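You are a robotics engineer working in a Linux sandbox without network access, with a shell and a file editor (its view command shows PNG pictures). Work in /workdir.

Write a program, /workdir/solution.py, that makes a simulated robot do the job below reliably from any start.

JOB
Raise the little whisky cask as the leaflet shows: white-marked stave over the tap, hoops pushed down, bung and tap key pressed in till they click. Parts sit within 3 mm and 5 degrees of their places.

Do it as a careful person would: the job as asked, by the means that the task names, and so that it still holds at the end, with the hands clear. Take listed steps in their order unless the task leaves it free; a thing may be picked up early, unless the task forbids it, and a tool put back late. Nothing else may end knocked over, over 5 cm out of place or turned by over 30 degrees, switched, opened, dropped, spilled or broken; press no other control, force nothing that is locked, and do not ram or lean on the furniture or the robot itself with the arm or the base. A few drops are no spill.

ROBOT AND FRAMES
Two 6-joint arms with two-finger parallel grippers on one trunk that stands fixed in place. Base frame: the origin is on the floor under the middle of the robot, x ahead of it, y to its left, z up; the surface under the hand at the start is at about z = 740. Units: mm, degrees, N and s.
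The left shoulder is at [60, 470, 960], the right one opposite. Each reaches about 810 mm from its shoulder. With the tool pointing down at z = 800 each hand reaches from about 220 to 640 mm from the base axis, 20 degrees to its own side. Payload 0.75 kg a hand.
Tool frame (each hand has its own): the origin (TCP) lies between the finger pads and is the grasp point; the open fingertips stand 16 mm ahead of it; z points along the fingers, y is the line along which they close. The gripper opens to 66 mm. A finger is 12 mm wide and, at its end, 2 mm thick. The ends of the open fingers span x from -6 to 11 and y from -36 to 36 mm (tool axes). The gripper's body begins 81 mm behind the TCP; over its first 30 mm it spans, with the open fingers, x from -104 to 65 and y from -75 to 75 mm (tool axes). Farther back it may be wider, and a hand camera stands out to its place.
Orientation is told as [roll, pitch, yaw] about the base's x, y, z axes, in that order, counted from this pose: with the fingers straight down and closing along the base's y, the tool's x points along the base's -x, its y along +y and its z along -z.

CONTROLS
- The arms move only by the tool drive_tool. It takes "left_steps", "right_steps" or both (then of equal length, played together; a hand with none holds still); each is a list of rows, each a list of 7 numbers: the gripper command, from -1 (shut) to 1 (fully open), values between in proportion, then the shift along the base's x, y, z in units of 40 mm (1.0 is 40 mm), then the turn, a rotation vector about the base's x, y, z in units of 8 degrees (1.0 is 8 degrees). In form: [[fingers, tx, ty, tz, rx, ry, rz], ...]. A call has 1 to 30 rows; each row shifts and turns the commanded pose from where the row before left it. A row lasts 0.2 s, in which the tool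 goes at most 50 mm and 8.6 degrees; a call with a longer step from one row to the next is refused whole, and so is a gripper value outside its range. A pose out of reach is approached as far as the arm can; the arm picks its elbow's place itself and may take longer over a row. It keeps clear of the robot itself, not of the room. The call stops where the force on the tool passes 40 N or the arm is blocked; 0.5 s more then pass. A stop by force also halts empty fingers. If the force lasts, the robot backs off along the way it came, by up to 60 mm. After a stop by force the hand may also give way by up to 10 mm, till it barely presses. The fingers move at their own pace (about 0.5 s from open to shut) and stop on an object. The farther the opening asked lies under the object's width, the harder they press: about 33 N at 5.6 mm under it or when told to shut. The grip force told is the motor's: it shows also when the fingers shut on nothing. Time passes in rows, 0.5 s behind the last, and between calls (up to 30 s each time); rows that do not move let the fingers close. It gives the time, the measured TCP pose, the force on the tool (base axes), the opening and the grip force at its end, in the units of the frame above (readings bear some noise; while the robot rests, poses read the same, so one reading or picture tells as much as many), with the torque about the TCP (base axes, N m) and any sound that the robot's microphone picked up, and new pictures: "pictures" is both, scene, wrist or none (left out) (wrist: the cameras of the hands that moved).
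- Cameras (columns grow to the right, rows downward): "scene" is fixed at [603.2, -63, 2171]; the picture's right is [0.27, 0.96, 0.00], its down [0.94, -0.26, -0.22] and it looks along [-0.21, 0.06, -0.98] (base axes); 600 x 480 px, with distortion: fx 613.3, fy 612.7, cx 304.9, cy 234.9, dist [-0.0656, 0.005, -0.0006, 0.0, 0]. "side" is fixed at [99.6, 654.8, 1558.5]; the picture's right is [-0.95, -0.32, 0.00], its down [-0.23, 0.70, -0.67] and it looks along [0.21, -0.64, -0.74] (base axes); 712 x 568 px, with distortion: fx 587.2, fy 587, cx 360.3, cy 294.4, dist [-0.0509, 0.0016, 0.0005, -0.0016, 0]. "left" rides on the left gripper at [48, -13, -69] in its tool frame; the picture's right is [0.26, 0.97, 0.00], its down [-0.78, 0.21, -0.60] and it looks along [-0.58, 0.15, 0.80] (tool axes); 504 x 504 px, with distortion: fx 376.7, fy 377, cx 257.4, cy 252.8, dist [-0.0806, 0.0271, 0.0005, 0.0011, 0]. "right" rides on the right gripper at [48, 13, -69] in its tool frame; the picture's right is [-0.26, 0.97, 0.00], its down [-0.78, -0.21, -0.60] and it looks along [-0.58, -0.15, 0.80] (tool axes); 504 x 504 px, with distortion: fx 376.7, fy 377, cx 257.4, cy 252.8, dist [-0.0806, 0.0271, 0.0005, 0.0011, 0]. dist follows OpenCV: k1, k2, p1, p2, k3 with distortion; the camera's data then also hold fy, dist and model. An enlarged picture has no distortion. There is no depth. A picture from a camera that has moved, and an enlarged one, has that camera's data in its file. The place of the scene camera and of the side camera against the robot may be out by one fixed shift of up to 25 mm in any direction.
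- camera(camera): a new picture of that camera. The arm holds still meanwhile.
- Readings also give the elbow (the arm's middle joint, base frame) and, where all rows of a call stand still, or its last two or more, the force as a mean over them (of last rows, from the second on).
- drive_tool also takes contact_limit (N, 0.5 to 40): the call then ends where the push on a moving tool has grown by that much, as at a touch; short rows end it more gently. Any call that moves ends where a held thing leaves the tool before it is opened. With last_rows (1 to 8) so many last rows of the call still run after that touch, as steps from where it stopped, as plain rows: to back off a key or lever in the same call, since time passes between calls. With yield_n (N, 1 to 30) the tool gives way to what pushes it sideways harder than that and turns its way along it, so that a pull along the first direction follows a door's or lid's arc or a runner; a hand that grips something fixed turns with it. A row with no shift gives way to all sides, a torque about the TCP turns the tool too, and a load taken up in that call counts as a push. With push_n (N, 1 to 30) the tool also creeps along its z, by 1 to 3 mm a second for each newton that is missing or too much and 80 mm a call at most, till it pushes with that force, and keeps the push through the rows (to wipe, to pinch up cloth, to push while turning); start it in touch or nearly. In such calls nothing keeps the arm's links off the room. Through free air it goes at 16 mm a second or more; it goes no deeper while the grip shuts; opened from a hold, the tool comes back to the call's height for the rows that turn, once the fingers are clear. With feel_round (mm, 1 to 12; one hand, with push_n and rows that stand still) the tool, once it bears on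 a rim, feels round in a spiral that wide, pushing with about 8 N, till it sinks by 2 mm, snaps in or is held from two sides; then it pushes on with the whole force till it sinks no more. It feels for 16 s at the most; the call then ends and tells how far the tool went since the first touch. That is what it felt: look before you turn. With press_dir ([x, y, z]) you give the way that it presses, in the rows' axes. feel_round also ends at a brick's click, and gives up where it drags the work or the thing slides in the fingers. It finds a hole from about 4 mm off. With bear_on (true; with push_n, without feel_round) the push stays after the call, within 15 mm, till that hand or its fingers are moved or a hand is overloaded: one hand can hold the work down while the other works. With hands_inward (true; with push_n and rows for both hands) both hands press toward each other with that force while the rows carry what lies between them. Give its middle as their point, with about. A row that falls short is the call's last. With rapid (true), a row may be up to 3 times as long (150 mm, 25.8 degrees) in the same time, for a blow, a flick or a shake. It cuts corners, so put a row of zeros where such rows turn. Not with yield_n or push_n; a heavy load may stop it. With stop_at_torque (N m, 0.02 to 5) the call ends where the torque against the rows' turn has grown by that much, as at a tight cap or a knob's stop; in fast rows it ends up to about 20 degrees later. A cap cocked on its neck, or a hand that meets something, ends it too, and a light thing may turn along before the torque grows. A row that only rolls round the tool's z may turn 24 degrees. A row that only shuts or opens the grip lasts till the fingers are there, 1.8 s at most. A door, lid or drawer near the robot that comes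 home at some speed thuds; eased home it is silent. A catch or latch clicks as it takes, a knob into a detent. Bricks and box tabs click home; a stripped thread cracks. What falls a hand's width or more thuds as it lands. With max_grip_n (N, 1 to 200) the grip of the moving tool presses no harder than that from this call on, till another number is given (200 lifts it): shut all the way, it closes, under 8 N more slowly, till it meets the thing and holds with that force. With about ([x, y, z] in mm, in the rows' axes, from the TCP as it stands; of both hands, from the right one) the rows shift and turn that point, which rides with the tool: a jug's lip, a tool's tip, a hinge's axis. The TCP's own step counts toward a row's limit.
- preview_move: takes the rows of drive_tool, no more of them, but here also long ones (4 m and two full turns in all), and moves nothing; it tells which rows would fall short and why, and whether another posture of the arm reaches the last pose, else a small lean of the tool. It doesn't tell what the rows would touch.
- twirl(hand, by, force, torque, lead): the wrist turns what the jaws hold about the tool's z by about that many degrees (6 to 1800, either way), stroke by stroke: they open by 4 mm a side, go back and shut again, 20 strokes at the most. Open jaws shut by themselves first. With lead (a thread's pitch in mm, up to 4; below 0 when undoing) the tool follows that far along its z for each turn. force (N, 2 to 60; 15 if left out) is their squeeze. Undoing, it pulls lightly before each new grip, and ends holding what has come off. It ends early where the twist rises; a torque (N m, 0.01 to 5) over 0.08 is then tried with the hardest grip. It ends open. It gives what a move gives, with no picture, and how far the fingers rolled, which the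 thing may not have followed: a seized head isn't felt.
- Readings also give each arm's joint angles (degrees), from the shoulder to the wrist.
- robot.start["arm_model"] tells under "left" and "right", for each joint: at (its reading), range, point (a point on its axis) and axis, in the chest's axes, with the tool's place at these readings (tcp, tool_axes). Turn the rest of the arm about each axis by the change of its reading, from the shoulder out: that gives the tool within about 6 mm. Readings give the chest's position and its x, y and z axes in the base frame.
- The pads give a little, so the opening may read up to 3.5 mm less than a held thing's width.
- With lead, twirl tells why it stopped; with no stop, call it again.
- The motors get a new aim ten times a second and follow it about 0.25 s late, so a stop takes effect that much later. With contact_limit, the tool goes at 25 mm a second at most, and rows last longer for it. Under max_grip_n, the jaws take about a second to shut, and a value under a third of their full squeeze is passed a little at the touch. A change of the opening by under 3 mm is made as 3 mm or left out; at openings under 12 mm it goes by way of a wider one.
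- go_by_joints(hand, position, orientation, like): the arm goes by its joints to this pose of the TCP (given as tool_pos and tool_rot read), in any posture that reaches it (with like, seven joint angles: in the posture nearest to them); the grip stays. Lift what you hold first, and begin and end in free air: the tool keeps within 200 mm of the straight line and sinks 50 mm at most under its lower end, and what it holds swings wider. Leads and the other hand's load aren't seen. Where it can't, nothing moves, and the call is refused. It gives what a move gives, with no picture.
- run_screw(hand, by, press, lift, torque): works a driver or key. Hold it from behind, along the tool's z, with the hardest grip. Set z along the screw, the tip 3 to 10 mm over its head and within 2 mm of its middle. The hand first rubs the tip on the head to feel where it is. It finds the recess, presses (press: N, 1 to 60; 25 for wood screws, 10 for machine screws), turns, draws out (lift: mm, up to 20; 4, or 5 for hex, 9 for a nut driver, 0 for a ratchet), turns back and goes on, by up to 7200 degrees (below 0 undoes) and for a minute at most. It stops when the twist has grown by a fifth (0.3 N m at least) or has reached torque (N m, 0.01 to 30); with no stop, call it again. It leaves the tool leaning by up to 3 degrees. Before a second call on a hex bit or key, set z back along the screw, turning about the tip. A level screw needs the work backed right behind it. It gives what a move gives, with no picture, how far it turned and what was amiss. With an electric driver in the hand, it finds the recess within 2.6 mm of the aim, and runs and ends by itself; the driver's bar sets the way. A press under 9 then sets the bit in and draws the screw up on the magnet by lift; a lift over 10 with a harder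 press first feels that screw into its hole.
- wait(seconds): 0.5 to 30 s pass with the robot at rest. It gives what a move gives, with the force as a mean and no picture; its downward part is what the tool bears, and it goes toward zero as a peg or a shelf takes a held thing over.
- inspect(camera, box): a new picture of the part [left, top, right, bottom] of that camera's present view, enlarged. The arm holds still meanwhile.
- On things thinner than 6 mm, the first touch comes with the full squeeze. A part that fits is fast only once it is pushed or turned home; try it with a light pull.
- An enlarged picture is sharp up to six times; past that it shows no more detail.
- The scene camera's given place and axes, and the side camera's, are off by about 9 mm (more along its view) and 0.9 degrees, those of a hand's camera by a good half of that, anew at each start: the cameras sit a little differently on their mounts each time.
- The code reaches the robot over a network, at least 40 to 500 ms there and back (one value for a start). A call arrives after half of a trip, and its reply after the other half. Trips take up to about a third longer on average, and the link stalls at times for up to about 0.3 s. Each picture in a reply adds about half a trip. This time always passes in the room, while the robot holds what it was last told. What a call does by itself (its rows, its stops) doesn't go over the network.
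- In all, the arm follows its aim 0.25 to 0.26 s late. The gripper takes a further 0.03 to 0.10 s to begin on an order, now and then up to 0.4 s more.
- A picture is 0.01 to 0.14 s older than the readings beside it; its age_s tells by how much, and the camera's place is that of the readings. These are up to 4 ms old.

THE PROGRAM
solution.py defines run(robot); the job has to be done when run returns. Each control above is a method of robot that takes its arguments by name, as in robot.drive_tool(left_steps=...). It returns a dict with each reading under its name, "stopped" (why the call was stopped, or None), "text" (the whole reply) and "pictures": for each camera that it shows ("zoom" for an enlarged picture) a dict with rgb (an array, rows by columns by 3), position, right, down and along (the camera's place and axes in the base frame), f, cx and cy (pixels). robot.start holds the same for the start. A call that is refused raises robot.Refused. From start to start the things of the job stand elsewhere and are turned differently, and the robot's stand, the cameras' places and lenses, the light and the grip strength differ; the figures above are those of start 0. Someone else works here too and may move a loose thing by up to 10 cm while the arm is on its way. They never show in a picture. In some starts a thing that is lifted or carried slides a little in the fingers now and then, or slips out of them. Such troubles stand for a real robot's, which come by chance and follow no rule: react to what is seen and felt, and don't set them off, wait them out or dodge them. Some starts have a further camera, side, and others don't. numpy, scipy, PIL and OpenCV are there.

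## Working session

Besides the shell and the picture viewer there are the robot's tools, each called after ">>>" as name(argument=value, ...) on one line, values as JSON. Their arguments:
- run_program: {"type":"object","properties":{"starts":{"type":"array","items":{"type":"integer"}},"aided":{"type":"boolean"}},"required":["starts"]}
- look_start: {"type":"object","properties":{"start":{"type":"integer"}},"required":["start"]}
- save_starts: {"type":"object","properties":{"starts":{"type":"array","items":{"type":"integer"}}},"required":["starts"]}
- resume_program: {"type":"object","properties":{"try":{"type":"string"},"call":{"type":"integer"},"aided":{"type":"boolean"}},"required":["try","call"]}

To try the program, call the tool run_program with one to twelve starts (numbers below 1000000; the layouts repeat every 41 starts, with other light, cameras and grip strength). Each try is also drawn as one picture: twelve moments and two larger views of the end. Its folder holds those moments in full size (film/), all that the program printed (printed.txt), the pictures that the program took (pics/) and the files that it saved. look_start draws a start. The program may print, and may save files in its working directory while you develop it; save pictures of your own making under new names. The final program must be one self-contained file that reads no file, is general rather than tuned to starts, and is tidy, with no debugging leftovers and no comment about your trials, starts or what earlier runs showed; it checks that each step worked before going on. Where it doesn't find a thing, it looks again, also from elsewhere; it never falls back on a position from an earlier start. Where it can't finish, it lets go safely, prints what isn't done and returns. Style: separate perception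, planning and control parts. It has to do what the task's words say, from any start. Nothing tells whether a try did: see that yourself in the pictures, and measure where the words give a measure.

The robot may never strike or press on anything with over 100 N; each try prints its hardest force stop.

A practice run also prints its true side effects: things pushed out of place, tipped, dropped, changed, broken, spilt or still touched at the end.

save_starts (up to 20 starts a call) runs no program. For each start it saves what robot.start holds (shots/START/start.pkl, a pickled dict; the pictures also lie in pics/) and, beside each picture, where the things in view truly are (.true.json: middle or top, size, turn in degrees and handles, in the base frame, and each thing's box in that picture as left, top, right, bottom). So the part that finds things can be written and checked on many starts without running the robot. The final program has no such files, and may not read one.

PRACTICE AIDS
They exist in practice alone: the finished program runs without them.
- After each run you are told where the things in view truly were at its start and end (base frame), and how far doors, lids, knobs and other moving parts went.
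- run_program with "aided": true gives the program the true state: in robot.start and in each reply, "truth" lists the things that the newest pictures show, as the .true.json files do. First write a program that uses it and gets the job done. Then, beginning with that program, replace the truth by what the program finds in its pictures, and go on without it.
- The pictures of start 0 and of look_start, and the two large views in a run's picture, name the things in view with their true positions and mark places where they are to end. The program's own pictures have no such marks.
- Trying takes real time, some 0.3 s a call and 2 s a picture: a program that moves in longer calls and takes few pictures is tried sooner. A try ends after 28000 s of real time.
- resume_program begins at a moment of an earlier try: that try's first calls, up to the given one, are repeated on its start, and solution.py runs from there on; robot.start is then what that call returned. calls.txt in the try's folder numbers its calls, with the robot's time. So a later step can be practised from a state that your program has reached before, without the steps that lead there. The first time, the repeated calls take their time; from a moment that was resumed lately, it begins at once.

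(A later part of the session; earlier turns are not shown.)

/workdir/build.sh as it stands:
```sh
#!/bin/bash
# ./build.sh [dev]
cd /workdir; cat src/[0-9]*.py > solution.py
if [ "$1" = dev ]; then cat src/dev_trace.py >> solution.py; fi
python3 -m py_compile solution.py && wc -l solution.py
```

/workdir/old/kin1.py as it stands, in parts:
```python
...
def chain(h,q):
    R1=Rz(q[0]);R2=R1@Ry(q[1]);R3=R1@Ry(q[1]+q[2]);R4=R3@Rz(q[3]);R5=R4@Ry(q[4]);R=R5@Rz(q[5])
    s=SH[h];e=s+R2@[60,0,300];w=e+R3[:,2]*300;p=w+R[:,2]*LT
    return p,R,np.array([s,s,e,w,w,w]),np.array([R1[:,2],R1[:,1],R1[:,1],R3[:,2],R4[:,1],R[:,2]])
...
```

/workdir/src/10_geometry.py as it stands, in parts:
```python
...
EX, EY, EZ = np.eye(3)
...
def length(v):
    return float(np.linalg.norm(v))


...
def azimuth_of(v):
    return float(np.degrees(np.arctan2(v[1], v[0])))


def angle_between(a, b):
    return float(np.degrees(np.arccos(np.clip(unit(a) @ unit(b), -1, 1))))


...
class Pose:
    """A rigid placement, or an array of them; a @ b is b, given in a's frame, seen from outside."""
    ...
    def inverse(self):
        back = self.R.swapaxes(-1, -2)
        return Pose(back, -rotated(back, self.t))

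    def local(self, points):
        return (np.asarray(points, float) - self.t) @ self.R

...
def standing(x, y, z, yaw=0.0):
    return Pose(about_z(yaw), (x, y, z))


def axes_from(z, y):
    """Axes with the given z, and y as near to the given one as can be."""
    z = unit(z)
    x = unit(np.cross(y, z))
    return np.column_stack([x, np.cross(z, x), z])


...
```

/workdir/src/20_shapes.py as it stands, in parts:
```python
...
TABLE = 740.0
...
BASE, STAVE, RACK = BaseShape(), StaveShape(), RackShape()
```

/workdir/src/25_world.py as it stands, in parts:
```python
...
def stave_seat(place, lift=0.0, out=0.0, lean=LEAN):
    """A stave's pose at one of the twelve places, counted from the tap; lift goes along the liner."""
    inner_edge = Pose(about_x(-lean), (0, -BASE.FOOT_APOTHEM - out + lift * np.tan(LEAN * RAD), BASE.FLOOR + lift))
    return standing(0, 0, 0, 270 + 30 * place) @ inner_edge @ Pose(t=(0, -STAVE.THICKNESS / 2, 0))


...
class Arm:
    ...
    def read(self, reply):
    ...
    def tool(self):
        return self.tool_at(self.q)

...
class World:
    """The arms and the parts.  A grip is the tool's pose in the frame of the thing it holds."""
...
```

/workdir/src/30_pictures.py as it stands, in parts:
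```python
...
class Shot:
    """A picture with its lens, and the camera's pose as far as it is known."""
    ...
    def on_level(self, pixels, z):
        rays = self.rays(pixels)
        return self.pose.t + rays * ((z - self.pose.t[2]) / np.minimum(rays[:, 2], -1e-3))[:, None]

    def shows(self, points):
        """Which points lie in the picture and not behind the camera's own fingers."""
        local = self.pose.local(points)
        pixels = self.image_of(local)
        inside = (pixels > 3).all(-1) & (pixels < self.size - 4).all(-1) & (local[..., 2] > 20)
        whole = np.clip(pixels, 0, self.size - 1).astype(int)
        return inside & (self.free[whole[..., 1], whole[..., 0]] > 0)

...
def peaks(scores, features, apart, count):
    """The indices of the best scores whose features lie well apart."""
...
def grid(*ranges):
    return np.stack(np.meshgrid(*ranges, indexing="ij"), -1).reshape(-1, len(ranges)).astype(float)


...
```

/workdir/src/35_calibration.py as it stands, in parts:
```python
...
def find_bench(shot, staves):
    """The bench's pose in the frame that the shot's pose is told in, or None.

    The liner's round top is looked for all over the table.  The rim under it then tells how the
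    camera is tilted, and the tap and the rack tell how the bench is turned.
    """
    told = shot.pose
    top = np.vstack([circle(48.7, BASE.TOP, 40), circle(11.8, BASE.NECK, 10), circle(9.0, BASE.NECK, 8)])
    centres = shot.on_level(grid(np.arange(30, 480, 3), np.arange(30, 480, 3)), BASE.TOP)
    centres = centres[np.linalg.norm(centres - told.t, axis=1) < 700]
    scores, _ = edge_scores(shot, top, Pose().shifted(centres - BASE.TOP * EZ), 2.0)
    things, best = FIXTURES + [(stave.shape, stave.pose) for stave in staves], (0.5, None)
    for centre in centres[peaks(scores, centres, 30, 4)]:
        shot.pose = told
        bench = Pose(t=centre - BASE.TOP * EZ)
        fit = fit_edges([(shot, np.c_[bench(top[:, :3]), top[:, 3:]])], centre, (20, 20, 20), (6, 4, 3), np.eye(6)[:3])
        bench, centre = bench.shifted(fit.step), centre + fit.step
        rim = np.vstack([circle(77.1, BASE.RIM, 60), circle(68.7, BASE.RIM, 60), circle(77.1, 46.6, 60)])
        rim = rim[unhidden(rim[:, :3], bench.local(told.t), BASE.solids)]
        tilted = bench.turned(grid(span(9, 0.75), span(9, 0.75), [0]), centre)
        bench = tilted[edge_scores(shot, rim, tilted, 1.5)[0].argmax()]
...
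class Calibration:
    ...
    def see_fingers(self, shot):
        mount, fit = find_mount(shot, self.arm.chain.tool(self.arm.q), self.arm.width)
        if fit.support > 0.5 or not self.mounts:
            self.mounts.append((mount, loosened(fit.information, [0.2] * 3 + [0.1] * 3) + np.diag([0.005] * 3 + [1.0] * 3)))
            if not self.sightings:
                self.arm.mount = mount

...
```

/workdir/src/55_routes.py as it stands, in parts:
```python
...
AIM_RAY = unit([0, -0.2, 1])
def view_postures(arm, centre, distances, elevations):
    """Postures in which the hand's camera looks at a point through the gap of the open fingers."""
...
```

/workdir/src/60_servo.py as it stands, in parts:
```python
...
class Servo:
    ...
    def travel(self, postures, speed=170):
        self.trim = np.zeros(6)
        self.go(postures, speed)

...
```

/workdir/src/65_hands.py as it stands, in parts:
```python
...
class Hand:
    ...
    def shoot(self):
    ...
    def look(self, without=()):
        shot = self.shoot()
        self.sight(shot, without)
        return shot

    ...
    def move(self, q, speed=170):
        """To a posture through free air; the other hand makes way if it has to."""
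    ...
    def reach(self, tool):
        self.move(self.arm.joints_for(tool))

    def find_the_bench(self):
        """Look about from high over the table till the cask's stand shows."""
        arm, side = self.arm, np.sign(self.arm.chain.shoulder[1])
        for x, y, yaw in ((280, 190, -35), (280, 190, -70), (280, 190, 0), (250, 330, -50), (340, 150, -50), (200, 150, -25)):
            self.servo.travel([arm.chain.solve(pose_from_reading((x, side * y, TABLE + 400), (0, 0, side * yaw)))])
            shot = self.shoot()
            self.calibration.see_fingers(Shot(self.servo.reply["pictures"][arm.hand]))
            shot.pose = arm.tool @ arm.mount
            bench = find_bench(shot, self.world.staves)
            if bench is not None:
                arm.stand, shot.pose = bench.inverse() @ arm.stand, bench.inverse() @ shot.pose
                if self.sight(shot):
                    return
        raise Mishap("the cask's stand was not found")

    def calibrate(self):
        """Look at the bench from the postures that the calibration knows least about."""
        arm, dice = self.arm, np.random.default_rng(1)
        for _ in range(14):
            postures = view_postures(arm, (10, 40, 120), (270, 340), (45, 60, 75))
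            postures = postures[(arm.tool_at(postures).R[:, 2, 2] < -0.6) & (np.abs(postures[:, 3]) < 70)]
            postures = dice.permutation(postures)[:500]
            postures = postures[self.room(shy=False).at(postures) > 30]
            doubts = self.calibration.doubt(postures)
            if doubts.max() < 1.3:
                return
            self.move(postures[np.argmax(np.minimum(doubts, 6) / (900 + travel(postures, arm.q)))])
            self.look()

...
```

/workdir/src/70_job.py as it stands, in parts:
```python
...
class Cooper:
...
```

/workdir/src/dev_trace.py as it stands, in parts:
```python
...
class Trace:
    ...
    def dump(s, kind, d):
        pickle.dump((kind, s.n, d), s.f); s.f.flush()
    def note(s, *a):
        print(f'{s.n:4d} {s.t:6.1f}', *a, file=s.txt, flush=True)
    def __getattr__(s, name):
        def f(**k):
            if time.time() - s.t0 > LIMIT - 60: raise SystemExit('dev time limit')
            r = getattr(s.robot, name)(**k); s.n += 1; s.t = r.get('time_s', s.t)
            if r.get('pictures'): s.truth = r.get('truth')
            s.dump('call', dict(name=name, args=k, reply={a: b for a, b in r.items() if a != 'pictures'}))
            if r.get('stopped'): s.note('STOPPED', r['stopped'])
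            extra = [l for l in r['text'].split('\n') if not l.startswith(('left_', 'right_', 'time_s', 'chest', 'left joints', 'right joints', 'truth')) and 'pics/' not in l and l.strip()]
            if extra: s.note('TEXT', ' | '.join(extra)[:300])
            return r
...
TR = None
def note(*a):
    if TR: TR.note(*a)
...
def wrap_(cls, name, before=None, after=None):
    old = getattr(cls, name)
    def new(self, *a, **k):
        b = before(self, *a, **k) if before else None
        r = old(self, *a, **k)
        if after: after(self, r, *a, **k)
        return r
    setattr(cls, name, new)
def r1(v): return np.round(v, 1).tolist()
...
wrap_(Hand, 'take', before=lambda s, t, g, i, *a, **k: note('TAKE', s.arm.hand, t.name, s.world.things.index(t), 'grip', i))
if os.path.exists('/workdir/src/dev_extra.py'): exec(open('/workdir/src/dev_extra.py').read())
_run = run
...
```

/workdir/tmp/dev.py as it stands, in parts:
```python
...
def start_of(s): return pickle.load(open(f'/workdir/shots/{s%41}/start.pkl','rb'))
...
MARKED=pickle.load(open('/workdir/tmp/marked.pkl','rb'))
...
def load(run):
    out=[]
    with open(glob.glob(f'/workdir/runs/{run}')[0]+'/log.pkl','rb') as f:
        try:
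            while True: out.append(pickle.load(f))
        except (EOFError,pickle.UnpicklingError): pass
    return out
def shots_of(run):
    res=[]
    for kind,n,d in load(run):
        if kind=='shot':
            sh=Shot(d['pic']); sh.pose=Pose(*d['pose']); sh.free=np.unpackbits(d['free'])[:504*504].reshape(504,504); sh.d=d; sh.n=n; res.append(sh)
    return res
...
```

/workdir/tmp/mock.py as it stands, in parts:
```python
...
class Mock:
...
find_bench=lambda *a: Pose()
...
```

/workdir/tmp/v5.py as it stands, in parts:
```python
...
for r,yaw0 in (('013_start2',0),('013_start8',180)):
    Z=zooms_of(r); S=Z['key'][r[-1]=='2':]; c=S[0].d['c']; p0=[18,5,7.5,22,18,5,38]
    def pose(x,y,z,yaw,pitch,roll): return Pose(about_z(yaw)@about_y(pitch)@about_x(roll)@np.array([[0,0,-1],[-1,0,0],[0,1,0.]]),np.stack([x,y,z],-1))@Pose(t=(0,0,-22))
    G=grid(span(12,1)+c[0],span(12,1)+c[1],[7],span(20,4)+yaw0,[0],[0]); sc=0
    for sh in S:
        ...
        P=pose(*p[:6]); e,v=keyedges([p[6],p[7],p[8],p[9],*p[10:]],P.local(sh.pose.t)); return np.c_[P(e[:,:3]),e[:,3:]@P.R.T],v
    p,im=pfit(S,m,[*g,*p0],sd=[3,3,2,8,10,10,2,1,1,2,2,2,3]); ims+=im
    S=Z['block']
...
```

View /workdir/tmp/a.png

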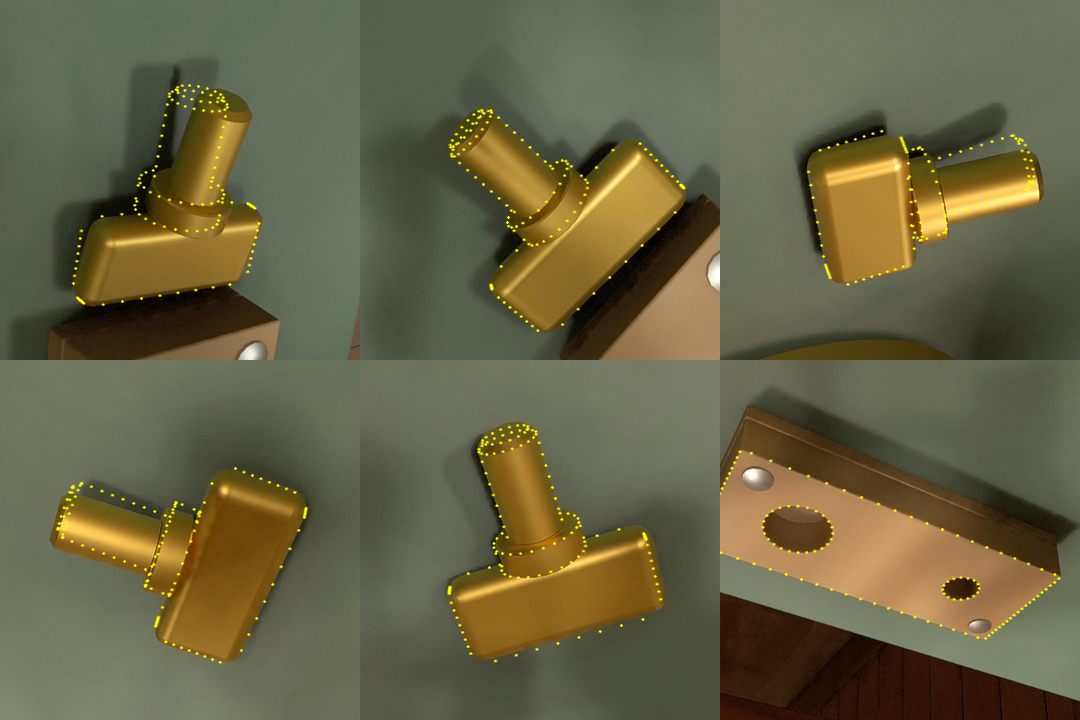

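View /workdir/tmp/b.png

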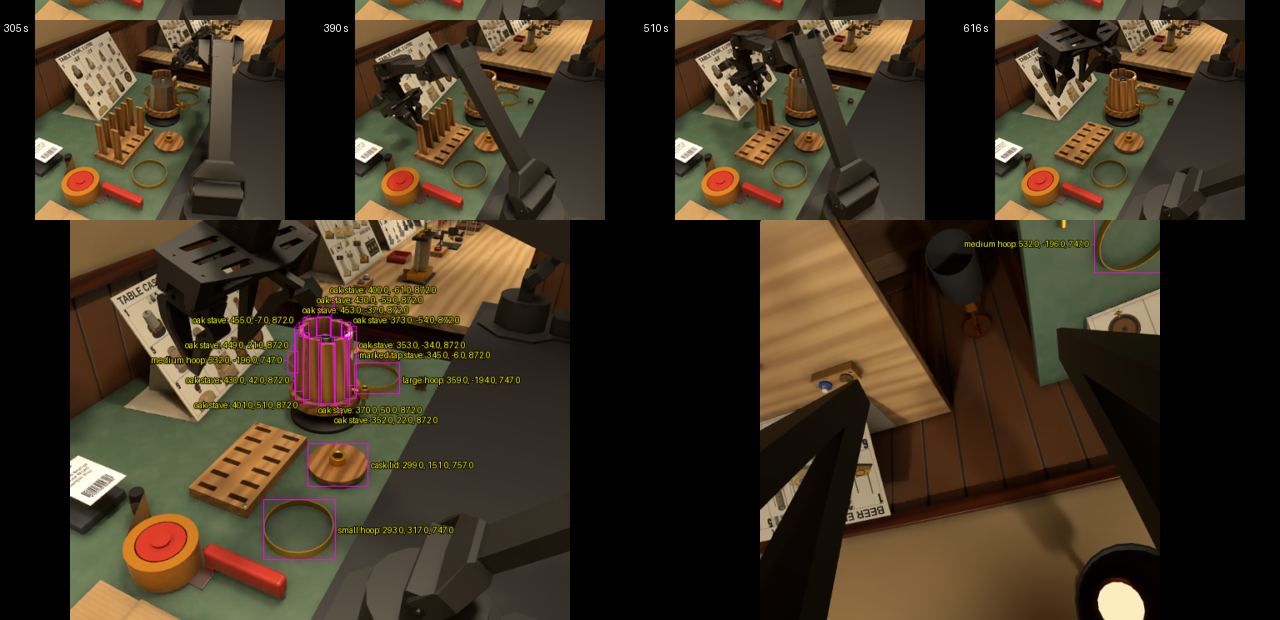

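```bash
cd /workdir; sed -i 's/\[7\],span(20,4)+yaw0,\[0\],\[0\]/[7.5,8.5],span(12,4)+yaw0,[-9,-14],[0]/; s/p0=\[18,5,7.5,22,18,5,38\]/p0=[18.5,5,7.5,22.5,18,4.5,38]/; s/p,im=pfit(S,m,\[\*g,\*p0\],/p,im=pfit(S,m,[*g,*p0],reaches=(12,12,10,10,8,7,5,4,3,3),/' tmp/v5.py; timeout 570 python3 tmp/v5.py
```

```text
[  58.  -308.     7.5   -4.   -14.     0. ]
[  58.08 -307.51    7.98   -4.48  -12.89    0.59   17.92    4.88    7.14   23.22   18.59    3.33   39.56] support 0.89 shifts [0.1 0.1]
[ -67.31   36.39 -326.56 -284.86   17.51  -43.4  -305.75    9.89   12.5  -305.67    5.83] support 0.99 shifts [0.1 0.1 0.1]
[-152.  -270.     7.5  176.    -9.     0. ]
[-152.61 -269.8     8.62  177.1   -13.04   -0.43   18.24    4.94    7.43   22.93   18.72    3.07   39.69] support 0.87 shifts [0.1 0.  0.1]
[ -67.51   36.09 -326.37 -284.61   17.55  -43.63 -305.55    9.91   12.29 -305.43    5.81] support 1.0 shifts [0.2 0.1 0.1 0.1]
```

View /workdir/tmp/a.png

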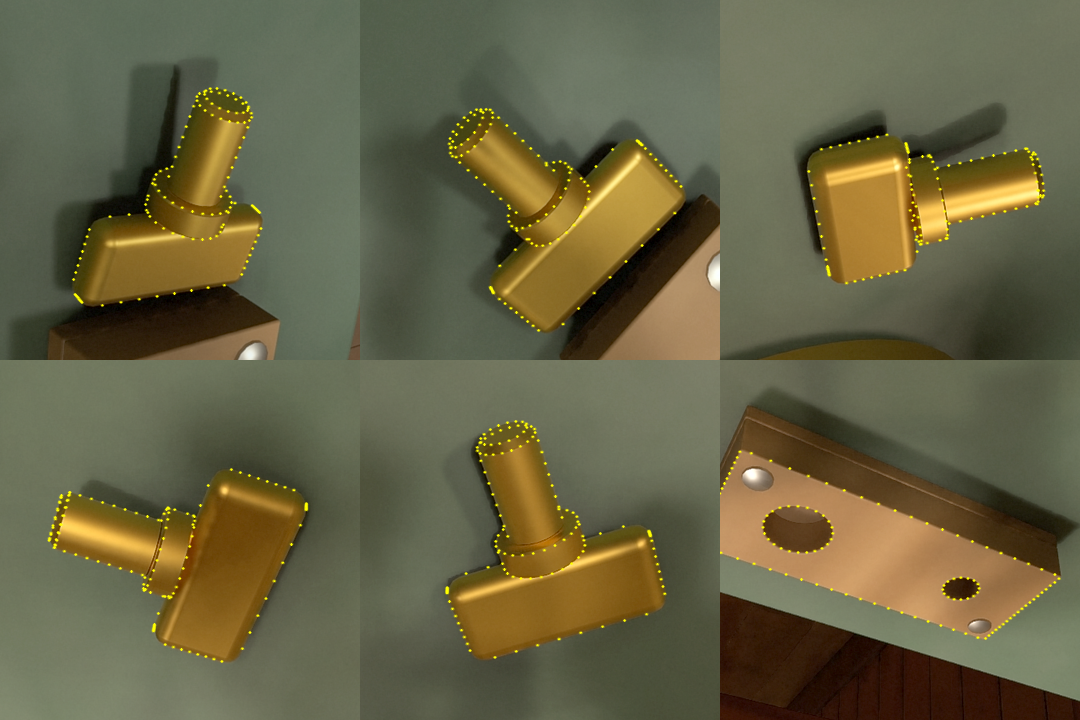

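```bash
cd /workdir
python3 - <<'E'
p='/workdir/src/65_hands.py'; s=open(p).read()
a=s.index('    def find_the_bench'); b=s.index('            shot = self.shoot()\n            self.calibration.see_fingers')
s=s[:a]+'''    def find_the_bench(self):
        """Look about from high over the table till the cask's stand shows."""
        arm, side = self.arm, np.sign(self.arm.chain.shoulder[1])
        arm.stand = self.partner.arm.stand
        for shift in ((0, 0), (-20, -130), (0, 140), (120, 40), (-70, 30), (80, -220), (60, 250)):
            target = arm.stand.local((*shift, 130))
            eye = np.array([min(target[0] - 170, 270), np.clip(target[1] + side * 150, -250, 330), TABLE + 460])
            camera = Pose(axes_from(target - eye, EZ) @ axes_from(AIM_RAY, EY).T, eye)
            self.reach(arm.stand @ camera @ arm.mount.inverse())
'''+s[b:]
open(p,'w').write(s)
p='/workdir/src/dev_trace.py'; s=open(p).read()
s=s.replace("if os.path.exists('/workdir/src/dev_extra.py')",'''class Pk(pickle.Pickler):
    def persistent_id(s, o):
        if isinstance(o, Trace): return 'TR'
        if isinstance(o, type) and globals().get(o.__name__) is o and o.__module__ == Pose.__module__: return o.__name__
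        if isinstance(o, Shape):
            for k, v in globals().items():
                if v is o: return k
                if isinstance(v, (list, tuple)) and k.isupper():
                    for i, x in enumerate(v):
                        if x is o: return f'{k}[{i}]'
class Upk(pickle.Unpickler):
    def persistent_load(s, k): return eval(k)
def checkpoint(job, label):
    with open(f'ck_{TR.n}.pkl', 'wb') as f: Pk(f).dump(job)
    note('CHECKPOINT', label)
def truth_note(job):
    if not TR.truth: return
    off = np.r_[np.array([t['centre'] for t in TR.start['truth'] if 'marked' in t['name']][0][:2]) - (11, 135.9), 740] if any('marked' in t['name'] for t in TR.start.get('truth', ())) else None
    if off is None: return
    out = []
    for t in TR.truth:
        c = np.array(t['centre']) - off
        if 'stave' in t['name'] and length(c[:2]) < 90:
            k = round((azimuth_of(c) - 180) / 30) % 12; l = stave_seat(k).local(c) - (0, 0, 70)
            if np.abs(l).max() > 1.8: out.append((k, r1(l)))
    if out: note('TRUTH off', out)
wrap_(Cooper, 'raise_stave', after=lambda s, r, *a: (truth_note(s), checkpoint(s, 'stave')))
if os.path.exists('/workdir/src/dev_extra.py')''')
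s=s.replace("and 'pics/' not in l and l.strip()]","and 'pics/' not in l and l.strip() not in ('', 'taken')]")
open(p,'w').write(s)
E
mv src/dev_extra.py old/extra_zoom.py
cat > tmp/f5.py <<'E'
exec(open('/workdir/tmp/dev.py').read())
from PIL import Image
pic=json.load(open('runs/012_start32/pics/006_left.json')); pic['rgb']=np.array(Image.open('runs/012_start32/pics/006_left.png').convert('RGB'))
sh=Shot(pic); sh.pose=standing(0,0,-TABLE)@sh.pose; w=World(start_of(32))
old=locate_camera
def locate_camera(*a):
    f=old(*a); print(f.count,f.support,sh.pose.t); return f
print(find_bench(sh,w.staves))
E
timeout 100 python3 tmp/f5.py; ./build.sh dev; timeout 300 python3 tmp/mock.py 0 8 32 4
```

```text
1051 0.24548049476688868 [-125.6    -5.99  496.46]
1105 0.22171945701357465 [-114.43   39.57  493.94]
822 0.291970802919708 [ 17.19  -9.41 470.83]
825 0.2703030303030303 [  3.13 -24.92 476.77]
1038 0.2813102119460501 [-74.88 530.32 448.41]
1063 0.28974600188146754 [ 42.22 535.54 442.74]
1117 0.3034914950760967 [  7.7  334.07 483.62]
1150 0.3 [-51.17 334.85 476.14]
None
1538 solution.py
0 sim 480 cpu 7 [40, 7]
MISHAP a pose is out of reach
8 sim 4 cpu 0 [1, 0]
MISHAP a pose is out of reach
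32 sim 0 cpu 0 [0, 0]
4 sim 406 cpu 6 [40, 3]Traceback (most recent call last):
  File "/workdir/src/65_hands.py", line 80, in find_the_bench
    self.reach(arm.stand @ camera @ arm.mount.inverse())
    ~~~~~~~~~~^^^^^^^^^^^^^^^^^^^^^^^^^^^^^^^^^^^^^^^^^^
  File "/workdir/src/65_hands.py", line 70, in reach
    self.move(self.arm.joints_for(tool))
    ~~~~~~~~~^^^^^^^^^^^^^^^^^^^^^^^^^^^
  File "/workdir/src/65_hands.py", line 55, in move
    raise Mishap("a pose is out of reach")
Mishap: a pose is out of reach
Traceback (most recent call last):
  File "/workdir/src/65_hands.py", line 80, in find_the_bench
    self.reach(arm.stand @ camera @ arm.mount.inverse())
    ~~~~~~~~~~^^^^^^^^^^^^^^^^^^^^^^^^^^^^^^^^^^^^^^^^^^
  File "/workdir/src/65_hands.py", line 70, in reach
    self.move(self.arm.joints_for(tool))
    ~~~~~~~~~^^^^^^^^^^^^^^^^^^^^^^^^^^^
  File "/workdir/src/65_hands.py", line 55, in move
    raise Mishap("a pose is out of reach")
Mishap: a pose is out of reach
```

```bash
cd /workdir; python3 - <<'E'
p='/workdir/src/65_hands.py'; s=open(p).read()
a=s.index('    def find_the_bench'); b=s.index('            shot = self.shoot()\n            self.calibration.see_fingers')
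s=s[:a]+'''    def find_the_bench(self):
        """Look about from high over the table's near edge till the cask's stand shows."""
        arm = self.arm
        arm.stand = self.partner.arm.stand
        for x, y in ((0, 0), (-20, -130), (0, 140), (120, 40), (-70, 30), (80, -220), (60, 250), (0, -60), (0, 70)):
            postures = view_postures(arm, (x, y, 130), (350, 390, 430), (45, 55, 65, 75))
            tools = arm.chain.tool(postures)
            faults = np.maximum(TABLE + 380 - tools.t[:, 2], 0) + np.maximum(tools.t[:, 0] - 340, 0)
            costs = travel(postures, arm.q) + 50 * faults + 2000 * tools.R[:, 2, 2] + 3 * np.linalg.norm(arm.stand(tools.t) - (x, y, 130), axis=1)
            self.move(postures[costs.argmin()])
'''+s[b:]
s=s.replace('''            self.calibration.see_fingers(Shot(self.servo.reply["pictures"][arm.hand]))
''','''            if len(self.calibration.mounts) < 3:
                self.calibration.see_fingers(Shot(self.servo.reply["pictures"][arm.hand]))
''')
s=s.replace('''            self.move(postures[np.argmax(np.minimum(doubts, 6) / (900 + travel(postures, arm.q)))])''','''            ways = travel(postures, arm.q)
            self.move(postures[np.argmax(np.minimum(doubts, 6) * (ways > 200) / (1200 + ways))])''')
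open(p,'w').write(s)
p='/workdir/src/35_calibration.py'; s=open(p).read()
s=s.replace('''    centres = shot.on_level(grid(np.arange(30, 480, 3), np.arange(30, 480, 3)), BASE.TOP)
''','''    pixels = grid(np.arange(30, 480, 3), np.arange(30, 480, 3))
    centres = np.vstack([shot.on_level(pixels, BASE.TOP + doubt) for doubt in (-25, 0, 25)])
''').replace("peaks(scores, centres, 30, 4)","peaks(scores, np.tile(pixels, (3, 1)), 30, 4)")
open(p,'w').write(s)
E
timeout 100 python3 tmp/f5.py; ./build.sh dev; timeout 300 python3 tmp/mock.py 0 8 32 4 10 21
```

```text
1542 solution.py
0 sim 475 cpu 7 [40, 6]
8 sim 410 cpu 6 [40, 3]
32 sim 654 cpu 7 [18, 34]
4 sim 405 cpu 6 [40, 3]
10 sim 527 cpu 5 [40, 9]
21 sim 709 cpu 7 [39, 22]Traceback (most recent call last):
  File "/workdir/tmp/f5.py", line 8, in <module>
    print(find_bench(sh,w.staves))
          ~~~~~~~~~~^^^^^^^^^^^^^
  File "/workdir/src/35_calibration.py", line 19, in find_bench
    for centre in centres[peaks(scores, np.tile(pixels, (3, 1)), 30, 4)]:
                          ~~~~~^^^^^^^^^^^^^^^^^^^^^^^^^^^^^^^^^^^^^^^^
  File "/workdir/src/30_pictures.py", line 183, in peaks
    scores[np.linalg.norm(features - features[best[-1]], axis=1) < apart] = -1e9
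    ~~~~~~^^^^^^^^^^^^^^^^^^^^^^^^^^^^^^^^^^^^^^^^^^^^^^^^^^^^^^^^^^^^^^^
IndexError: boolean index did not match indexed array along axis 0; size of axis is 61157 but size of corresponding boolean axis is 67500
```

```bash
cd /workdir; sed -i 's/peaks(scores, np.tile(pixels, (3, 1)), 30, 4)/peaks(scores, shot.project(centres), 30, 4)/' src/35_calibration.py; timeout 100 python3 tmp/f5.py; ./build.sh dev; cat > tmp/ck_test.py <<'E'
exec(open('/workdir/tmp/mock.py').read().split("if __name__")[0])
src=open('/workdir/src/dev_trace.py').read(); exec(src)
robot=Mock(8); TR=Trace(robot); job=Cooper(TR); checkpoint(job,'x'); j=Upk(open('ck_0.pkl','rb')).load(); print(j.world.staves[0].shape is STAVE, list(j.hands.values())[0].servo.robot is TR)
E
timeout 100 python3 tmp/ck_test.py
```

```text
1051 0.24548049476688868 [-125.6    -5.99  496.46]
1105 0.22171945701357465 [-114.43   39.57  493.94]
1154 0.2972270363951473 [-406.47  382.45  577.77]
1077 0.25441039925719594 [-532.51  165.91  575.33]
822 0.291970802919708 [ 17.19  -9.41 470.83]
825 0.2703030303030303 [  3.13 -24.92 476.77]
1118 0.8479427549194991 [-101.34  393.4   471.55]
1133 0.31332744924977934 [-185.61  376.53  471.43]
<__main__.Pose object at 0x7fe667e9c580>
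1542 solution.py
True True
```

>>> run_program(starts=[0,32,4,21,14,7,1,3], aided=true)

```text
start 0: the program ran to its end; ended at 546 s after 320 calls; force stops 0; side effects: none; picture: runs/014_start0/film.png
truly, at the start (base frame, mm): marked tap stave middle [361.0, 131.0, 815.0], turned 0.0 degrees; oak stave middle [425.0, 316.0, 815.0], turned 0.0 degrees; oak stave middle [425.0, 279.0, 815.0], turned 0.0 degrees; oak stave middle [425.0, 242.0, 815.0], turned 0.0 degrees; oak stave middle [425.0, 205.0, 815.0], turned 0.0 degrees; oak stave middle [425.0, 168.0, 815.0], turned 0.0 degrees; oak stave middle [425.0, 131.0, 815.0], turned 0.0 degrees; oak stave middle [361.0, 316.0, 815.0], turned 0.0 degrees; oak stave middle [361.0, 279.0, 815.0], turned 0.0 degrees; oak stave middle [361.0, 242.0, 815.0], turned 0.0 degrees; oak stave middle [361.0, 205.0, 815.0], turned 0.0 degrees; oak stave middle [361.0, 168.0, 815.0], turned 0.0 degrees; large hoop middle [255.0, -170.0, 747.0], turned 90.0 degrees; medium hoop middle [496.0, -242.0, 747.0], turned -91.0 degrees; small hoop middle [249.0, 299.0, 747.0], turned 94.0 degrees; cask lid middle [219.0, 136.0, 757.0], turned 91.0 degrees
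truly, at the end (base frame, mm): marked tap stave middle [295.0, -6.0, 872.0], turned -90.0 degrees; oak stave middle [405.0, -7.0, 872.0], turned 90.0 degrees; oak stave middle [399.0, 22.0, 872.0], turned 120.0 degrees; oak stave middle [301.0, 21.0, 872.0], turned -120.0 degrees; oak stave middle [379.0, 43.0, 872.0], turned 150.0 degrees; oak stave middle [318.0, 49.0, 872.0], turned -149.0 degrees; oak stave middle [350.0, 51.0, 872.0], turned -180.0 degrees; oak stave middle [303.0, -34.0, 872.0], turned -60.0 degrees; oak stave middle [403.0, -37.0, 872.0], turned 59.0 degrees; oak stave middle [378.0, -54.0, 872.0], turned 30.0 degrees; oak stave middle [323.0, -54.0, 872.0], turned -30.0 degrees; oak stave middle [351.0, -61.0, 872.0], turned 0.0 degrees; large hoop middle [255.0, -170.0, 747.0], turned 90.0 degrees; medium hoop middle [496.0, -242.0, 747.0], turned -91.0 degrees; small hoop middle [249.0, 299.0, 747.0], turned 94.0 degrees; cask lid middle [219.0, 136.0, 757.0], turned 91.0 degrees
calls 320 sim 545.7 real 476

start 32: the program ran to its end; ended at 732 s after 380 calls; force stops 0; side effects: none; picture: runs/014_start32/film.png
truly, at the start (base frame, mm): marked tap stave middle [361.0, -20.0, 815.0], turned 0.0 degrees; oak stave middle [425.0, 165.0, 815.0], turned 0.0 degrees; oak stave middle [425.0, 128.0, 815.0], turned 0.0 degrees; oak stave middle [425.0, 91.0, 815.0], turned 0.0 degrees; oak stave middle [425.0, 54.0, 815.0], turned 0.0 degrees; oak stave middle [425.0, 17.0, 815.0], turned 0.0 degrees; oak stave middle [425.0, -20.0, 815.0], turned 0.0 degrees; oak stave middle [361.0, 165.0, 815.0], turned 0.0 degrees; oak stave middle [361.0, 128.0, 815.0], turned 0.0 degrees; oak stave middle [361.0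, 91.0, 815.0], turned 0.0 degrees; oak stave middle [361.0, 54.0, 815.0], turned 0.0 degrees; oak stave middle [361.0, 17.0, 815.0], turned 0.0 degrees; large hoop middle [277.0, -367.0, 747.0], turned 90.0 degrees; medium hoop middle [517.0, -366.0, 747.0], turned 5.0 degrees; small hoop middle [247.0, 155.0, 747.0], turned 78.0 degrees; cask lid middle [255.0, -8.0, 757.0], turned 98.0 degrees
truly, at the end (base frame, mm): marked tap stave middle [294.0, -156.0, 872.0], turned -89.0 degrees; oak stave middle [386.0, -217.0, 872.0], turned 30.0 degrees; oak stave middle [352.0, -217.0, 872.0], turned 1.0 degrees; oak stave middle [303.0, -184.0, 872.0], turned -60.0 degrees; oak stave middle [376.0, -105.0, 872.0], turned 152.0 degrees; oak stave middle [397.0, -124.0, 872.0], turned 121.0 degrees; oak stave middle [405.0, -152.0, 872.0], turned 90.0 degrees; oak stave middle [302.0, -127.0, 872.0], turned -119.0 degrees; oak stave middle [321.0, -210.0, 872.0], turned -30.0 degrees; oak stave middle [400.0, -180.0, 872.0], turned 62.0 degrees; oak stave middle [348.0, -99.0, 872.0], turned -178.0 degrees; oak stave middle [321.0, -107.0, 872.0], turned -149.0 degrees; large hoop middle [277.0, -367.0, 747.0], turned 90.0 degrees; medium hoop middle [517.0, -366.0, 747.0], turned 5.0 degrees; small hoop middle [247.0, 155.0, 747.0], turned 78.0 degrees; cask lid middle [255.0, -8.0, 757.0], turned 98.0 degrees
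calls 380 sim 731.5 real 629

start 4: the program ran to its end; ended at 493 s after 308 calls; force stops 0; side effects: none; picture: runs/014_start4/film.png
truly, at the start (base frame, mm): marked tap stave middle [361.0, 230.0, 815.0], turned 0.0 degrees; oak stave middle [425.0, 415.0, 815.0], turned 0.0 degrees; oak stave middle [425.0, 378.0, 815.0], turned 0.0 degrees; oak stave middle [425.0, 341.0, 815.0], turned 0.0 degrees; oak stave middle [425.0, 304.0, 815.0], turned 0.0 degrees; oak stave middle [425.0, 267.0, 815.0], turned 0.0 degrees; oak stave middle [425.0, 230.0, 815.0], turned 0.0 degrees; oak stave middle [361.0, 415.0, 815.0], turned 0.0 degrees; oak stave middle [361.0, 378.0, 815.0], turned 0.0 degrees; oak stave middle [361.0, 341.0, 815.0], turned 0.0 degrees; oak stave middle [361.0, 304.0, 815.0], turned 0.0 degrees; oak stave middle [361.0, 267.0, 815.0], turned 0.0 degrees; large hoop middle [271.0, -90.0, 747.0], turned 85.0 degrees; medium hoop middle [466.0, -130.0, 747.0], turned -33.0 degrees; small hoop middle [248.0, 400.0, 747.0], turned 94.0 degrees; cask lid middle [264.0, 239.0, 757.0], turned 94.0 degrees
truly, at the end (base frame, mm): marked tap stave middle [294.0, 95.0, 872.0], turned -90.0 degrees; oak stave middle [406.0, 95.0, 872.0], turned 90.0 degrees; oak stave middle [348.0, 165.0, 872.0], turned -179.0 degrees; oak stave middle [321.0, 142.0, 872.0], turned -149.0 degrees; oak stave middle [301.0, 122.0, 872.0], turned -119.0 degrees; oak stave middle [397.0, 66.0, 872.0], turned 60.0 degrees; oak stave middle [398.0, 123.0, 872.0], turned 120.0 degrees; oak stave middle [377.0, 143.0, 872.0], turned 151.0 degrees; oak stave middle [377.0, 46.0, 872.0], turned 30.0 degrees; oak stave middle [348.0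, 39.0, 872.0], turned 2.0 degrees; oak stave middle [321.0, 47.0, 872.0], turned -30.0 degrees; oak stave middle [301.0, 67.0, 872.0], turned -59.0 degrees; large hoop middle [271.0, -90.0, 747.0], turned 85.0 degrees; medium hoop middle [466.0, -130.0, 747.0], turned -33.0 degrees; small hoop middle [248.0, 400.0, 747.0], turned 94.0 degrees; cask lid middle [264.0, 239.0, 757.0], turned 94.0 degrees
calls 308 sim 492.5 real 432

start 21: the program ran to its end; ended at 841 s after 454 calls; force stops 0; side effects: none; picture: runs/014_start21/film.png
truly, at the start (base frame, mm): marked tap stave middle [461.0, 81.0, 815.0], turned 0.0 degrees; oak stave middle [525.0, 266.0, 815.0], turned 0.0 degrees; oak stave middle [525.0, 229.0, 815.0], turned 0.0 degrees; oak stave middle [525.0, 192.0, 815.0], turned 0.0 degrees; oak stave middle [525.0, 155.0, 815.0], turned 0.0 degrees; oak stave middle [525.0, 118.0, 815.0], turned 0.0 degrees; oak stave middle [525.0, 81.0, 815.0], turned 0.0 degrees; oak stave middle [461.0, 266.0, 815.0], turned 0.0 degrees; oak stave middle [461.0, 229.0, 815.0], turned 0.0 degrees; oak stave middle [461.0, 192.0, 815.0], turned 0.0 degrees; oak stave middle [461.0, 155.0, 815.0], turned 0.0 degrees; oak stave middle [461.0, 118.0, 815.0], turned 0.0 degrees; large hoop middle [373.0, -225.0, 747.0], turned -90.0 degrees; medium hoop middle [578.0, -238.0, 747.0], turned 101.0 degrees; small hoop middle [325.0, 241.0, 747.0], turned 87.0 degrees; cask lid middle [360.0, 99.0, 757.0], turned 91.0 degrees
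truly, at the end (base frame, mm): marked tap stave middle [388.0, -55.0, 872.0], turned -89.0 degrees; oak stave middle [452.0, -111.0, 872.0], turned 2.0 degrees; oak stave middle [512.0, -56.0, 872.0], turned 91.0 degrees; oak stave middle [400.0, -28.0, 872.0], turned -119.0 degrees; oak stave middle [420.0, -8.0, 872.0], turned -150.0 degrees; oak stave middle [424.0, -104.0, 872.0], turned -28.0 degrees; oak stave middle [402.0, -83.0, 872.0], turned -59.0 degrees; oak stave middle [478.0, -7.0, 872.0], turned 150.0 degrees; oak stave middle [499.0, -28.0, 872.0], turned 118.0 degrees; oak stave middle [447.0, 7.0, 872.0], turned -178.0 degrees; oak stave middle [504.0, -86.0, 872.0], turned 61.0 degrees; oak stave middle [479.0, -103.0, 872.0], turned 31.0 degrees; large hoop middle [373.0, -225.0, 747.0], turned -90.0 degrees; medium hoop middle [578.0, -238.0, 747.0], turned 101.0 degrees; small hoop middle [325.0, 241.0, 747.0], turned 87.0 degrees; cask lid middle [360.0, 99.0, 757.0], turned 91.0 degrees
calls 454 sim 840.7 real 729

start 14: the program ran to its end; ended at 573 s after 301 calls; force stops 0; side effects: none; picture: runs/014_start14/film.png
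truly, at the start (base frame, mm): marked tap stave middle [461.0, 230.0, 815.0], turned 0.0 degrees; oak stave middle [525.0, 415.0, 815.0], turned 0.0 degrees; oak stave middle [525.0, 378.0, 815.0], turned 0.0 degrees; oak stave middle [525.0, 341.0, 815.0], turned 0.0 degrees; oak stave middle [525.0, 304.0, 815.0], turned 0.0 degrees; oak stave middle [525.0, 267.0, 815.0], turned 0.0 degrees; oak stave middle [525.0, 230.0, 815.0], turned 0.0 degrees; oak stave middle [461.0, 415.0, 815.0], turned 0.0 degrees; oak stave middle [461.0, 378.0, 815.0], turned 0.0 degrees; oak stave middle [461.0, 341.0, 815.0], turned 0.0 degrees; oak stave middle [461.0, 304.0, 815.0], turned 0.0 degrees; oak stave middle [461.0, 267.0, 815.0], turned 0.0 degrees; large hoop middle [361.0, -71.0, 747.0], turned 95.0 degrees; medium hoop middle [579.0, -107.0, 747.0], turned 178.0 degrees; small hoop middle [339.0, 389.0, 747.0], turned -69.0 degrees; cask lid middle [353.0, 239.0, 757.0], turned 88.0 degrees
truly, at the end (base frame, mm): marked tap stave middle [395.0, 94.0, 872.0], turned -90.0 degrees; oak stave middle [449.0, 150.0, 872.0], turned -180.0 degrees; oak stave middle [401.0, 122.0, 872.0], turned -120.0 degrees; oak stave middle [499.0, 121.0, 872.0], turned 120.0 degrees; oak stave middle [506.0, 93.0, 872.0], turned 90.0 degrees; oak stave middle [403.0, 66.0, 872.0], turned -60.0 degrees; oak stave middle [478.0, 143.0, 872.0], turned 150.0 degrees; oak stave middle [421.0, 142.0, 872.0], turned -150.0 degrees; oak stave middle [424.0, 46.0, 872.0], turned -30.0 degrees; oak stave middle [451.0, 39.0, 872.0], turned 0.0 degrees; oak stave middle [503.0, 63.0, 872.0], turned 60.0 degrees; oak stave middle [478.0, 46.0, 872.0], turned 30.0 degrees; large hoop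 middle [361.0, -71.0, 747.0], turned 95.0 degrees; medium hoop middle [579.0, -107.0, 747.0], turned 178.0 degrees; small hoop middle [339.0, 389.0, 747.0], turned -69.0 degrees; cask lid middle [353.0, 239.0, 757.0], turned 88.0 degrees
calls 301 sim 572.9 real 477

start 7: the program ran to its end; ended at 762 s after 357 calls; force stops 0; side effects: none; picture: runs/014_start7/film.png
truly, at the start (base frame, mm): marked tap stave middle [461.0, 130.0, 815.0], turned 0.0 degrees; oak stave middle [525.0, 315.0, 815.0], turned 0.0 degrees; oak stave middle [525.0, 278.0, 815.0], turned 0.0 degrees; oak stave middle [525.0, 241.0, 815.0], turned 0.0 degrees; oak stave middle [525.0, 204.0, 815.0], turned 0.0 degrees; oak stave middle [525.0, 167.0, 815.0], turned 0.0 degrees; oak stave middle [525.0, 130.0, 815.0], turned 0.0 degrees; oak stave middle [461.0, 315.0, 815.0], turned 0.0 degrees; oak stave middle [461.0, 278.0, 815.0], turned 0.0 degrees; oak stave middle [461.0, 241.0, 815.0], turned 0.0 degrees; oak stave middle [461.0, 204.0, 815.0], turned 0.0 degrees; oak stave middle [461.0, 167.0, 815.0], turned 0.0 degrees; large hoop middle [341.0, -190.0, 747.0], turned 95.0 degrees; medium hoop middle [521.0, -173.0, 747.0], turned 101.0 degrees; small hoop middle [331.0, 307.0, 747.0], turned -100.0 degrees; cask lid middle [327.0, 148.0, 757.0], turned 95.0 degrees
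truly, at the end (base frame, mm): marked tap stave middle [388.0, -5.0, 872.0], turned -90.0 degrees; oak stave middle [499.0, 21.0, 872.0], turned 120.0 degrees; oak stave middle [450.0, 50.0, 872.0], turned 180.0 degrees; oak stave middle [480.0, 42.0, 872.0], turned 150.0 degrees; oak stave middle [424.0, -54.0, 872.0], turned -29.0 degrees; oak stave middle [403.0, -34.0, 872.0], turned -60.0 degrees; oak stave middle [402.0, 23.0, 872.0], turned -120.0 degrees; oak stave middle [419.0, 49.0, 872.0], turned -150.0 degrees; oak stave middle [512.0, -6.0, 872.0], turned 91.0 degrees; oak stave middle [503.0, -36.0, 872.0], turned 59.0 degrees; oak stave middle [478.0, -53.0, 872.0], turned 29.0 degrees; oak stave middle [451.0, -60.0, 872.0], turned 0.0 degrees; large hoop middle [341.0, -190.0, 747.0], turned 95.0 degrees; medium hoop middle [521.0, -173.0, 747.0], turned 101.0 degrees; small hoop middle [331.0, 307.0, 747.0], turned -100.0 degrees; cask lid middle [327.0, 148.0, 757.0], turned 95.0 degrees
calls 357 sim 761.8 real 617

start 1: the program ran to its end; ended at 536 s after 310 calls; force stops 0; side effects: none; picture: runs/014_start1/film.png
truly, at the start (base frame, mm): marked tap stave middle [361.0, 180.0, 815.0], turned 0.0 degrees; oak stave middle [425.0, 365.0, 815.0], turned 0.0 degrees; oak stave middle [425.0, 328.0, 815.0], turned 0.0 degrees; oak stave middle [425.0, 291.0, 815.0], turned 0.0 degrees; oak stave middle [425.0, 254.0, 815.0], turned 0.0 degrees; oak stave middle [425.0, 217.0, 815.0], turned 0.0 degrees; oak stave middle [425.0, 180.0, 815.0], turned 0.0 degrees; oak stave middle [361.0, 365.0, 815.0], turned 0.0 degrees; oak stave middle [361.0, 328.0, 815.0], turned 0.0 degrees; oak stave middle [361.0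, 291.0, 815.0], turned 0.0 degrees; oak stave middle [361.0, 254.0, 815.0], turned 0.0 degrees; oak stave middle [361.0, 217.0, 815.0], turned 0.0 degrees; large hoop middle [255.0, -120.0, 747.0], turned 90.0 degrees; medium hoop middle [488.0, -135.0, 747.0], turned -76.0 degrees; small hoop middle [250.0, 362.0, 747.0], turned 82.0 degrees; cask lid middle [232.0, 185.0, 757.0], turned 89.0 degrees
truly, at the end (base frame, mm): marked tap stave middle [295.0, 44.0, 872.0], turned -90.0 degrees; oak stave middle [351.0, 100.0, 872.0], turned 180.0 degrees; oak stave middle [397.0, 16.0, 872.0], turned 60.0 degrees; oak stave middle [399.0, 70.0, 872.0], turned 120.0 degrees; oak stave middle [301.0, 71.0, 872.0], turned -120.0 degrees; oak stave middle [322.0, 93.0, 872.0], turned -150.0 degrees; oak stave middle [380.0, 92.0, 872.0], turned 150.0 degrees; oak stave middle [406.0, 43.0, 872.0], turned 89.0 degrees; oak stave middle [322.0, -4.0, 872.0], turned -31.0 degrees; oak stave middle [350.0, -11.0, 872.0], turned -1.0 degrees; oak stave middle [386.0, -18.0, 872.0], turned 30.0 degrees; oak stave middle [302.0, 16.0, 872.0], turned -60.0 degrees; large hoop middle [255.0, -120.0, 747.0], turned 90.0 degrees; medium hoop middle [488.0, -135.0, 747.0], turned -76.0 degrees; small hoop middle [250.0, 362.0, 747.0], turned 82.0 degrees; cask lid middle [232.0, 185.0, 757.0], turned 89.0 degrees
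calls 310 sim 535.5 real 484

start 3: the program ran to its end; ended at 468 s after 276 calls; force stops 0; side effects: none; picture: runs/014_start3/film.png
truly, at the start (base frame, mm): marked tap stave middle [411.0, 280.0, 815.0], turned 0.0 degrees; oak stave middle [475.0, 465.0, 815.0], turned 0.0 degrees; oak stave middle [475.0, 428.0, 815.0], turned 0.0 degrees; oak stave middle [475.0, 391.0, 815.0], turned 0.0 degrees; oak stave middle [475.0, 354.0, 815.0], turned 0.0 degrees; oak stave middle [475.0, 317.0, 815.0], turned 0.0 degrees; oak stave middle [475.0, 280.0, 815.0], turned 0.0 degrees; oak stave middle [411.0, 465.0, 815.0], turned 0.0 degrees; oak stave middle [411.0, 428.0, 815.0], turned 0.0 degrees; oak stave middle [411.0, 391.0, 815.0], turned 0.0 degrees; oak stave middle [411.0, 354.0, 815.0], turned 0.0 degrees; oak stave middle [411.0, 317.0, 815.0], turned 0.0 degrees; large hoop middle [347.0, -19.0, 747.0], turned -94.0 degrees; medium hoop middle [550.0, -62.0, 747.0], turned 115.0 degrees; small hoop middle [301.0, 430.0, 747.0], turned 91.0 degrees; cask lid middle [288.0, 293.0, 757.0], turned 83.0 degrees
truly, at the end (base frame, mm): marked tap stave middle [344.0, 145.0, 872.0], turned -90.0 degrees; oak stave middle [456.0, 144.0, 872.0], turned 90.0 degrees; oak stave middle [448.0, 173.0, 872.0], turned 120.0 degrees; oak stave middle [351.0, 172.0, 872.0], turned -119.0 degrees; oak stave middle [447.0, 116.0, 872.0], turned 59.0 degrees; oak stave middle [400.0, 89.0, 872.0], turned -1.0 degrees; oak stave middle [431.0, 199.0, 872.0], turned 150.0 degrees; oak stave middle [400.0, 201.0, 872.0], turned -180.0 degrees; oak stave middle [372.0, 193.0, 872.0], turned -150.0 degrees; oak stave middle [427.0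, 96.0, 872.0], turned 30.0 degrees; oak stave middle [372.0, 97.0, 872.0], turned -30.0 degrees; oak stave middle [351.0, 118.0, 872.0], turned -61.0 degrees; large hoop middle [347.0, -19.0, 747.0], turned -94.0 degrees; medium hoop middle [550.0, -62.0, 747.0], turned 115.0 degrees; small hoop middle [301.0, 430.0, 747.0], turned 91.0 degrees; cask lid middle [288.0, 293.0, 757.0], turned 83.0 degrees
calls 276 sim 468.1 real 403
```

```bash
cd /workdir; cat > tmp/u1.py <<'E'
exec(open('/workdir/tmp/dev.py').read())
for s in (0,32,4,21,14,7,1,3):
    S=shots_of(f'014_start{s}'); off=np.r_[MARKED[s]-(11,135.9),740]; state={}; out=[]; prev=None
    for sh in S:
        tool=Pose(*sh.d['tool']); near=length(tool.t[:2])<100 and tool.t[2]<260; at=round((azimuth_of(tool.t+22*tool.R[:,2])-180)/30)%12
        ph='rack' if not near else 'hold' if sh.d['width']<15 else 'after' if prev=='hold' else 'before'
        for t in sh.d['truth']:
            c=np.array(t['centre'])-off
            if 'stave' in t['name'] and length(c[:2])<90 and c[2]<138:
                k=round((azimuth_of(c)-180)/30)%12; l=stave_seat(k).local(c)-(0,0,70); o=-l[1]
                if abs(o-state.get(k,0))>2.5: out.append(f"[{sh.n} p{k} {o:.0f} {ph} {sh.d['hand'][0]}{at} tilt{angle_between(tool.R[:,2],-EZ):.0f} nb{[int((k+d)%12 in state) for d in (-1,1)]}]")
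                state[k]=o
        prev=ph
    print(s,*out)
E
timeout 500 python3 tmp/u1.py
```

```text
0 [203 p5 7 after l6 tilt16 nb[1, 1]] [318 p10 7 after l9 tilt5 nb[0, 1]]
32 [205 p3 6 after l1 tilt40 nb[1, 1]] [205 p2 6 after l1 tilt40 nb[1, 1]] [229 p4 6 after r5 tilt41 nb[1, 0]] [378 p4 15 after r6 tilt11 nb[1, 0]]
4 [261 p9 15 after l8 tilt16 nb[0, 1]]
21 [158 p0 7 after l1 tilt30 nb[0, 1]] [234 p5 7 after r6 tilt25 nb[1, 1]] [429 p6 7 after l7 tilt30 nb[1, 0]] [452 p9 6 after l8 tilt26 nb[1, 1]]
14 [195 p5 6 after l6 tilt16 nb[1, 1]]
7 [90 p0 7 hold r5 tilt35 nb[0, 0]] [212 p0 1 hold l1 tilt21 nb[0, 0]] [224 p0 7 after l1 tilt21 nb[0, 0]] [246 p5 6 after l6 tilt34 nb[1, 1]] [293 p6 7 after l7 tilt21 nb[1, 1]] [334 p10 7 after l9 tilt16 nb[1, 0]] [343 p10 1 hold l11 tilt25 nb[1, 0]] [355 p10 8 after l11 tilt26 nb[1, 1]]
1 [172 p4 15 after l5 tilt16 nb[1, 1]]
3 [253 p8 8 after l7 tilt15 nb[1, 1]]
```

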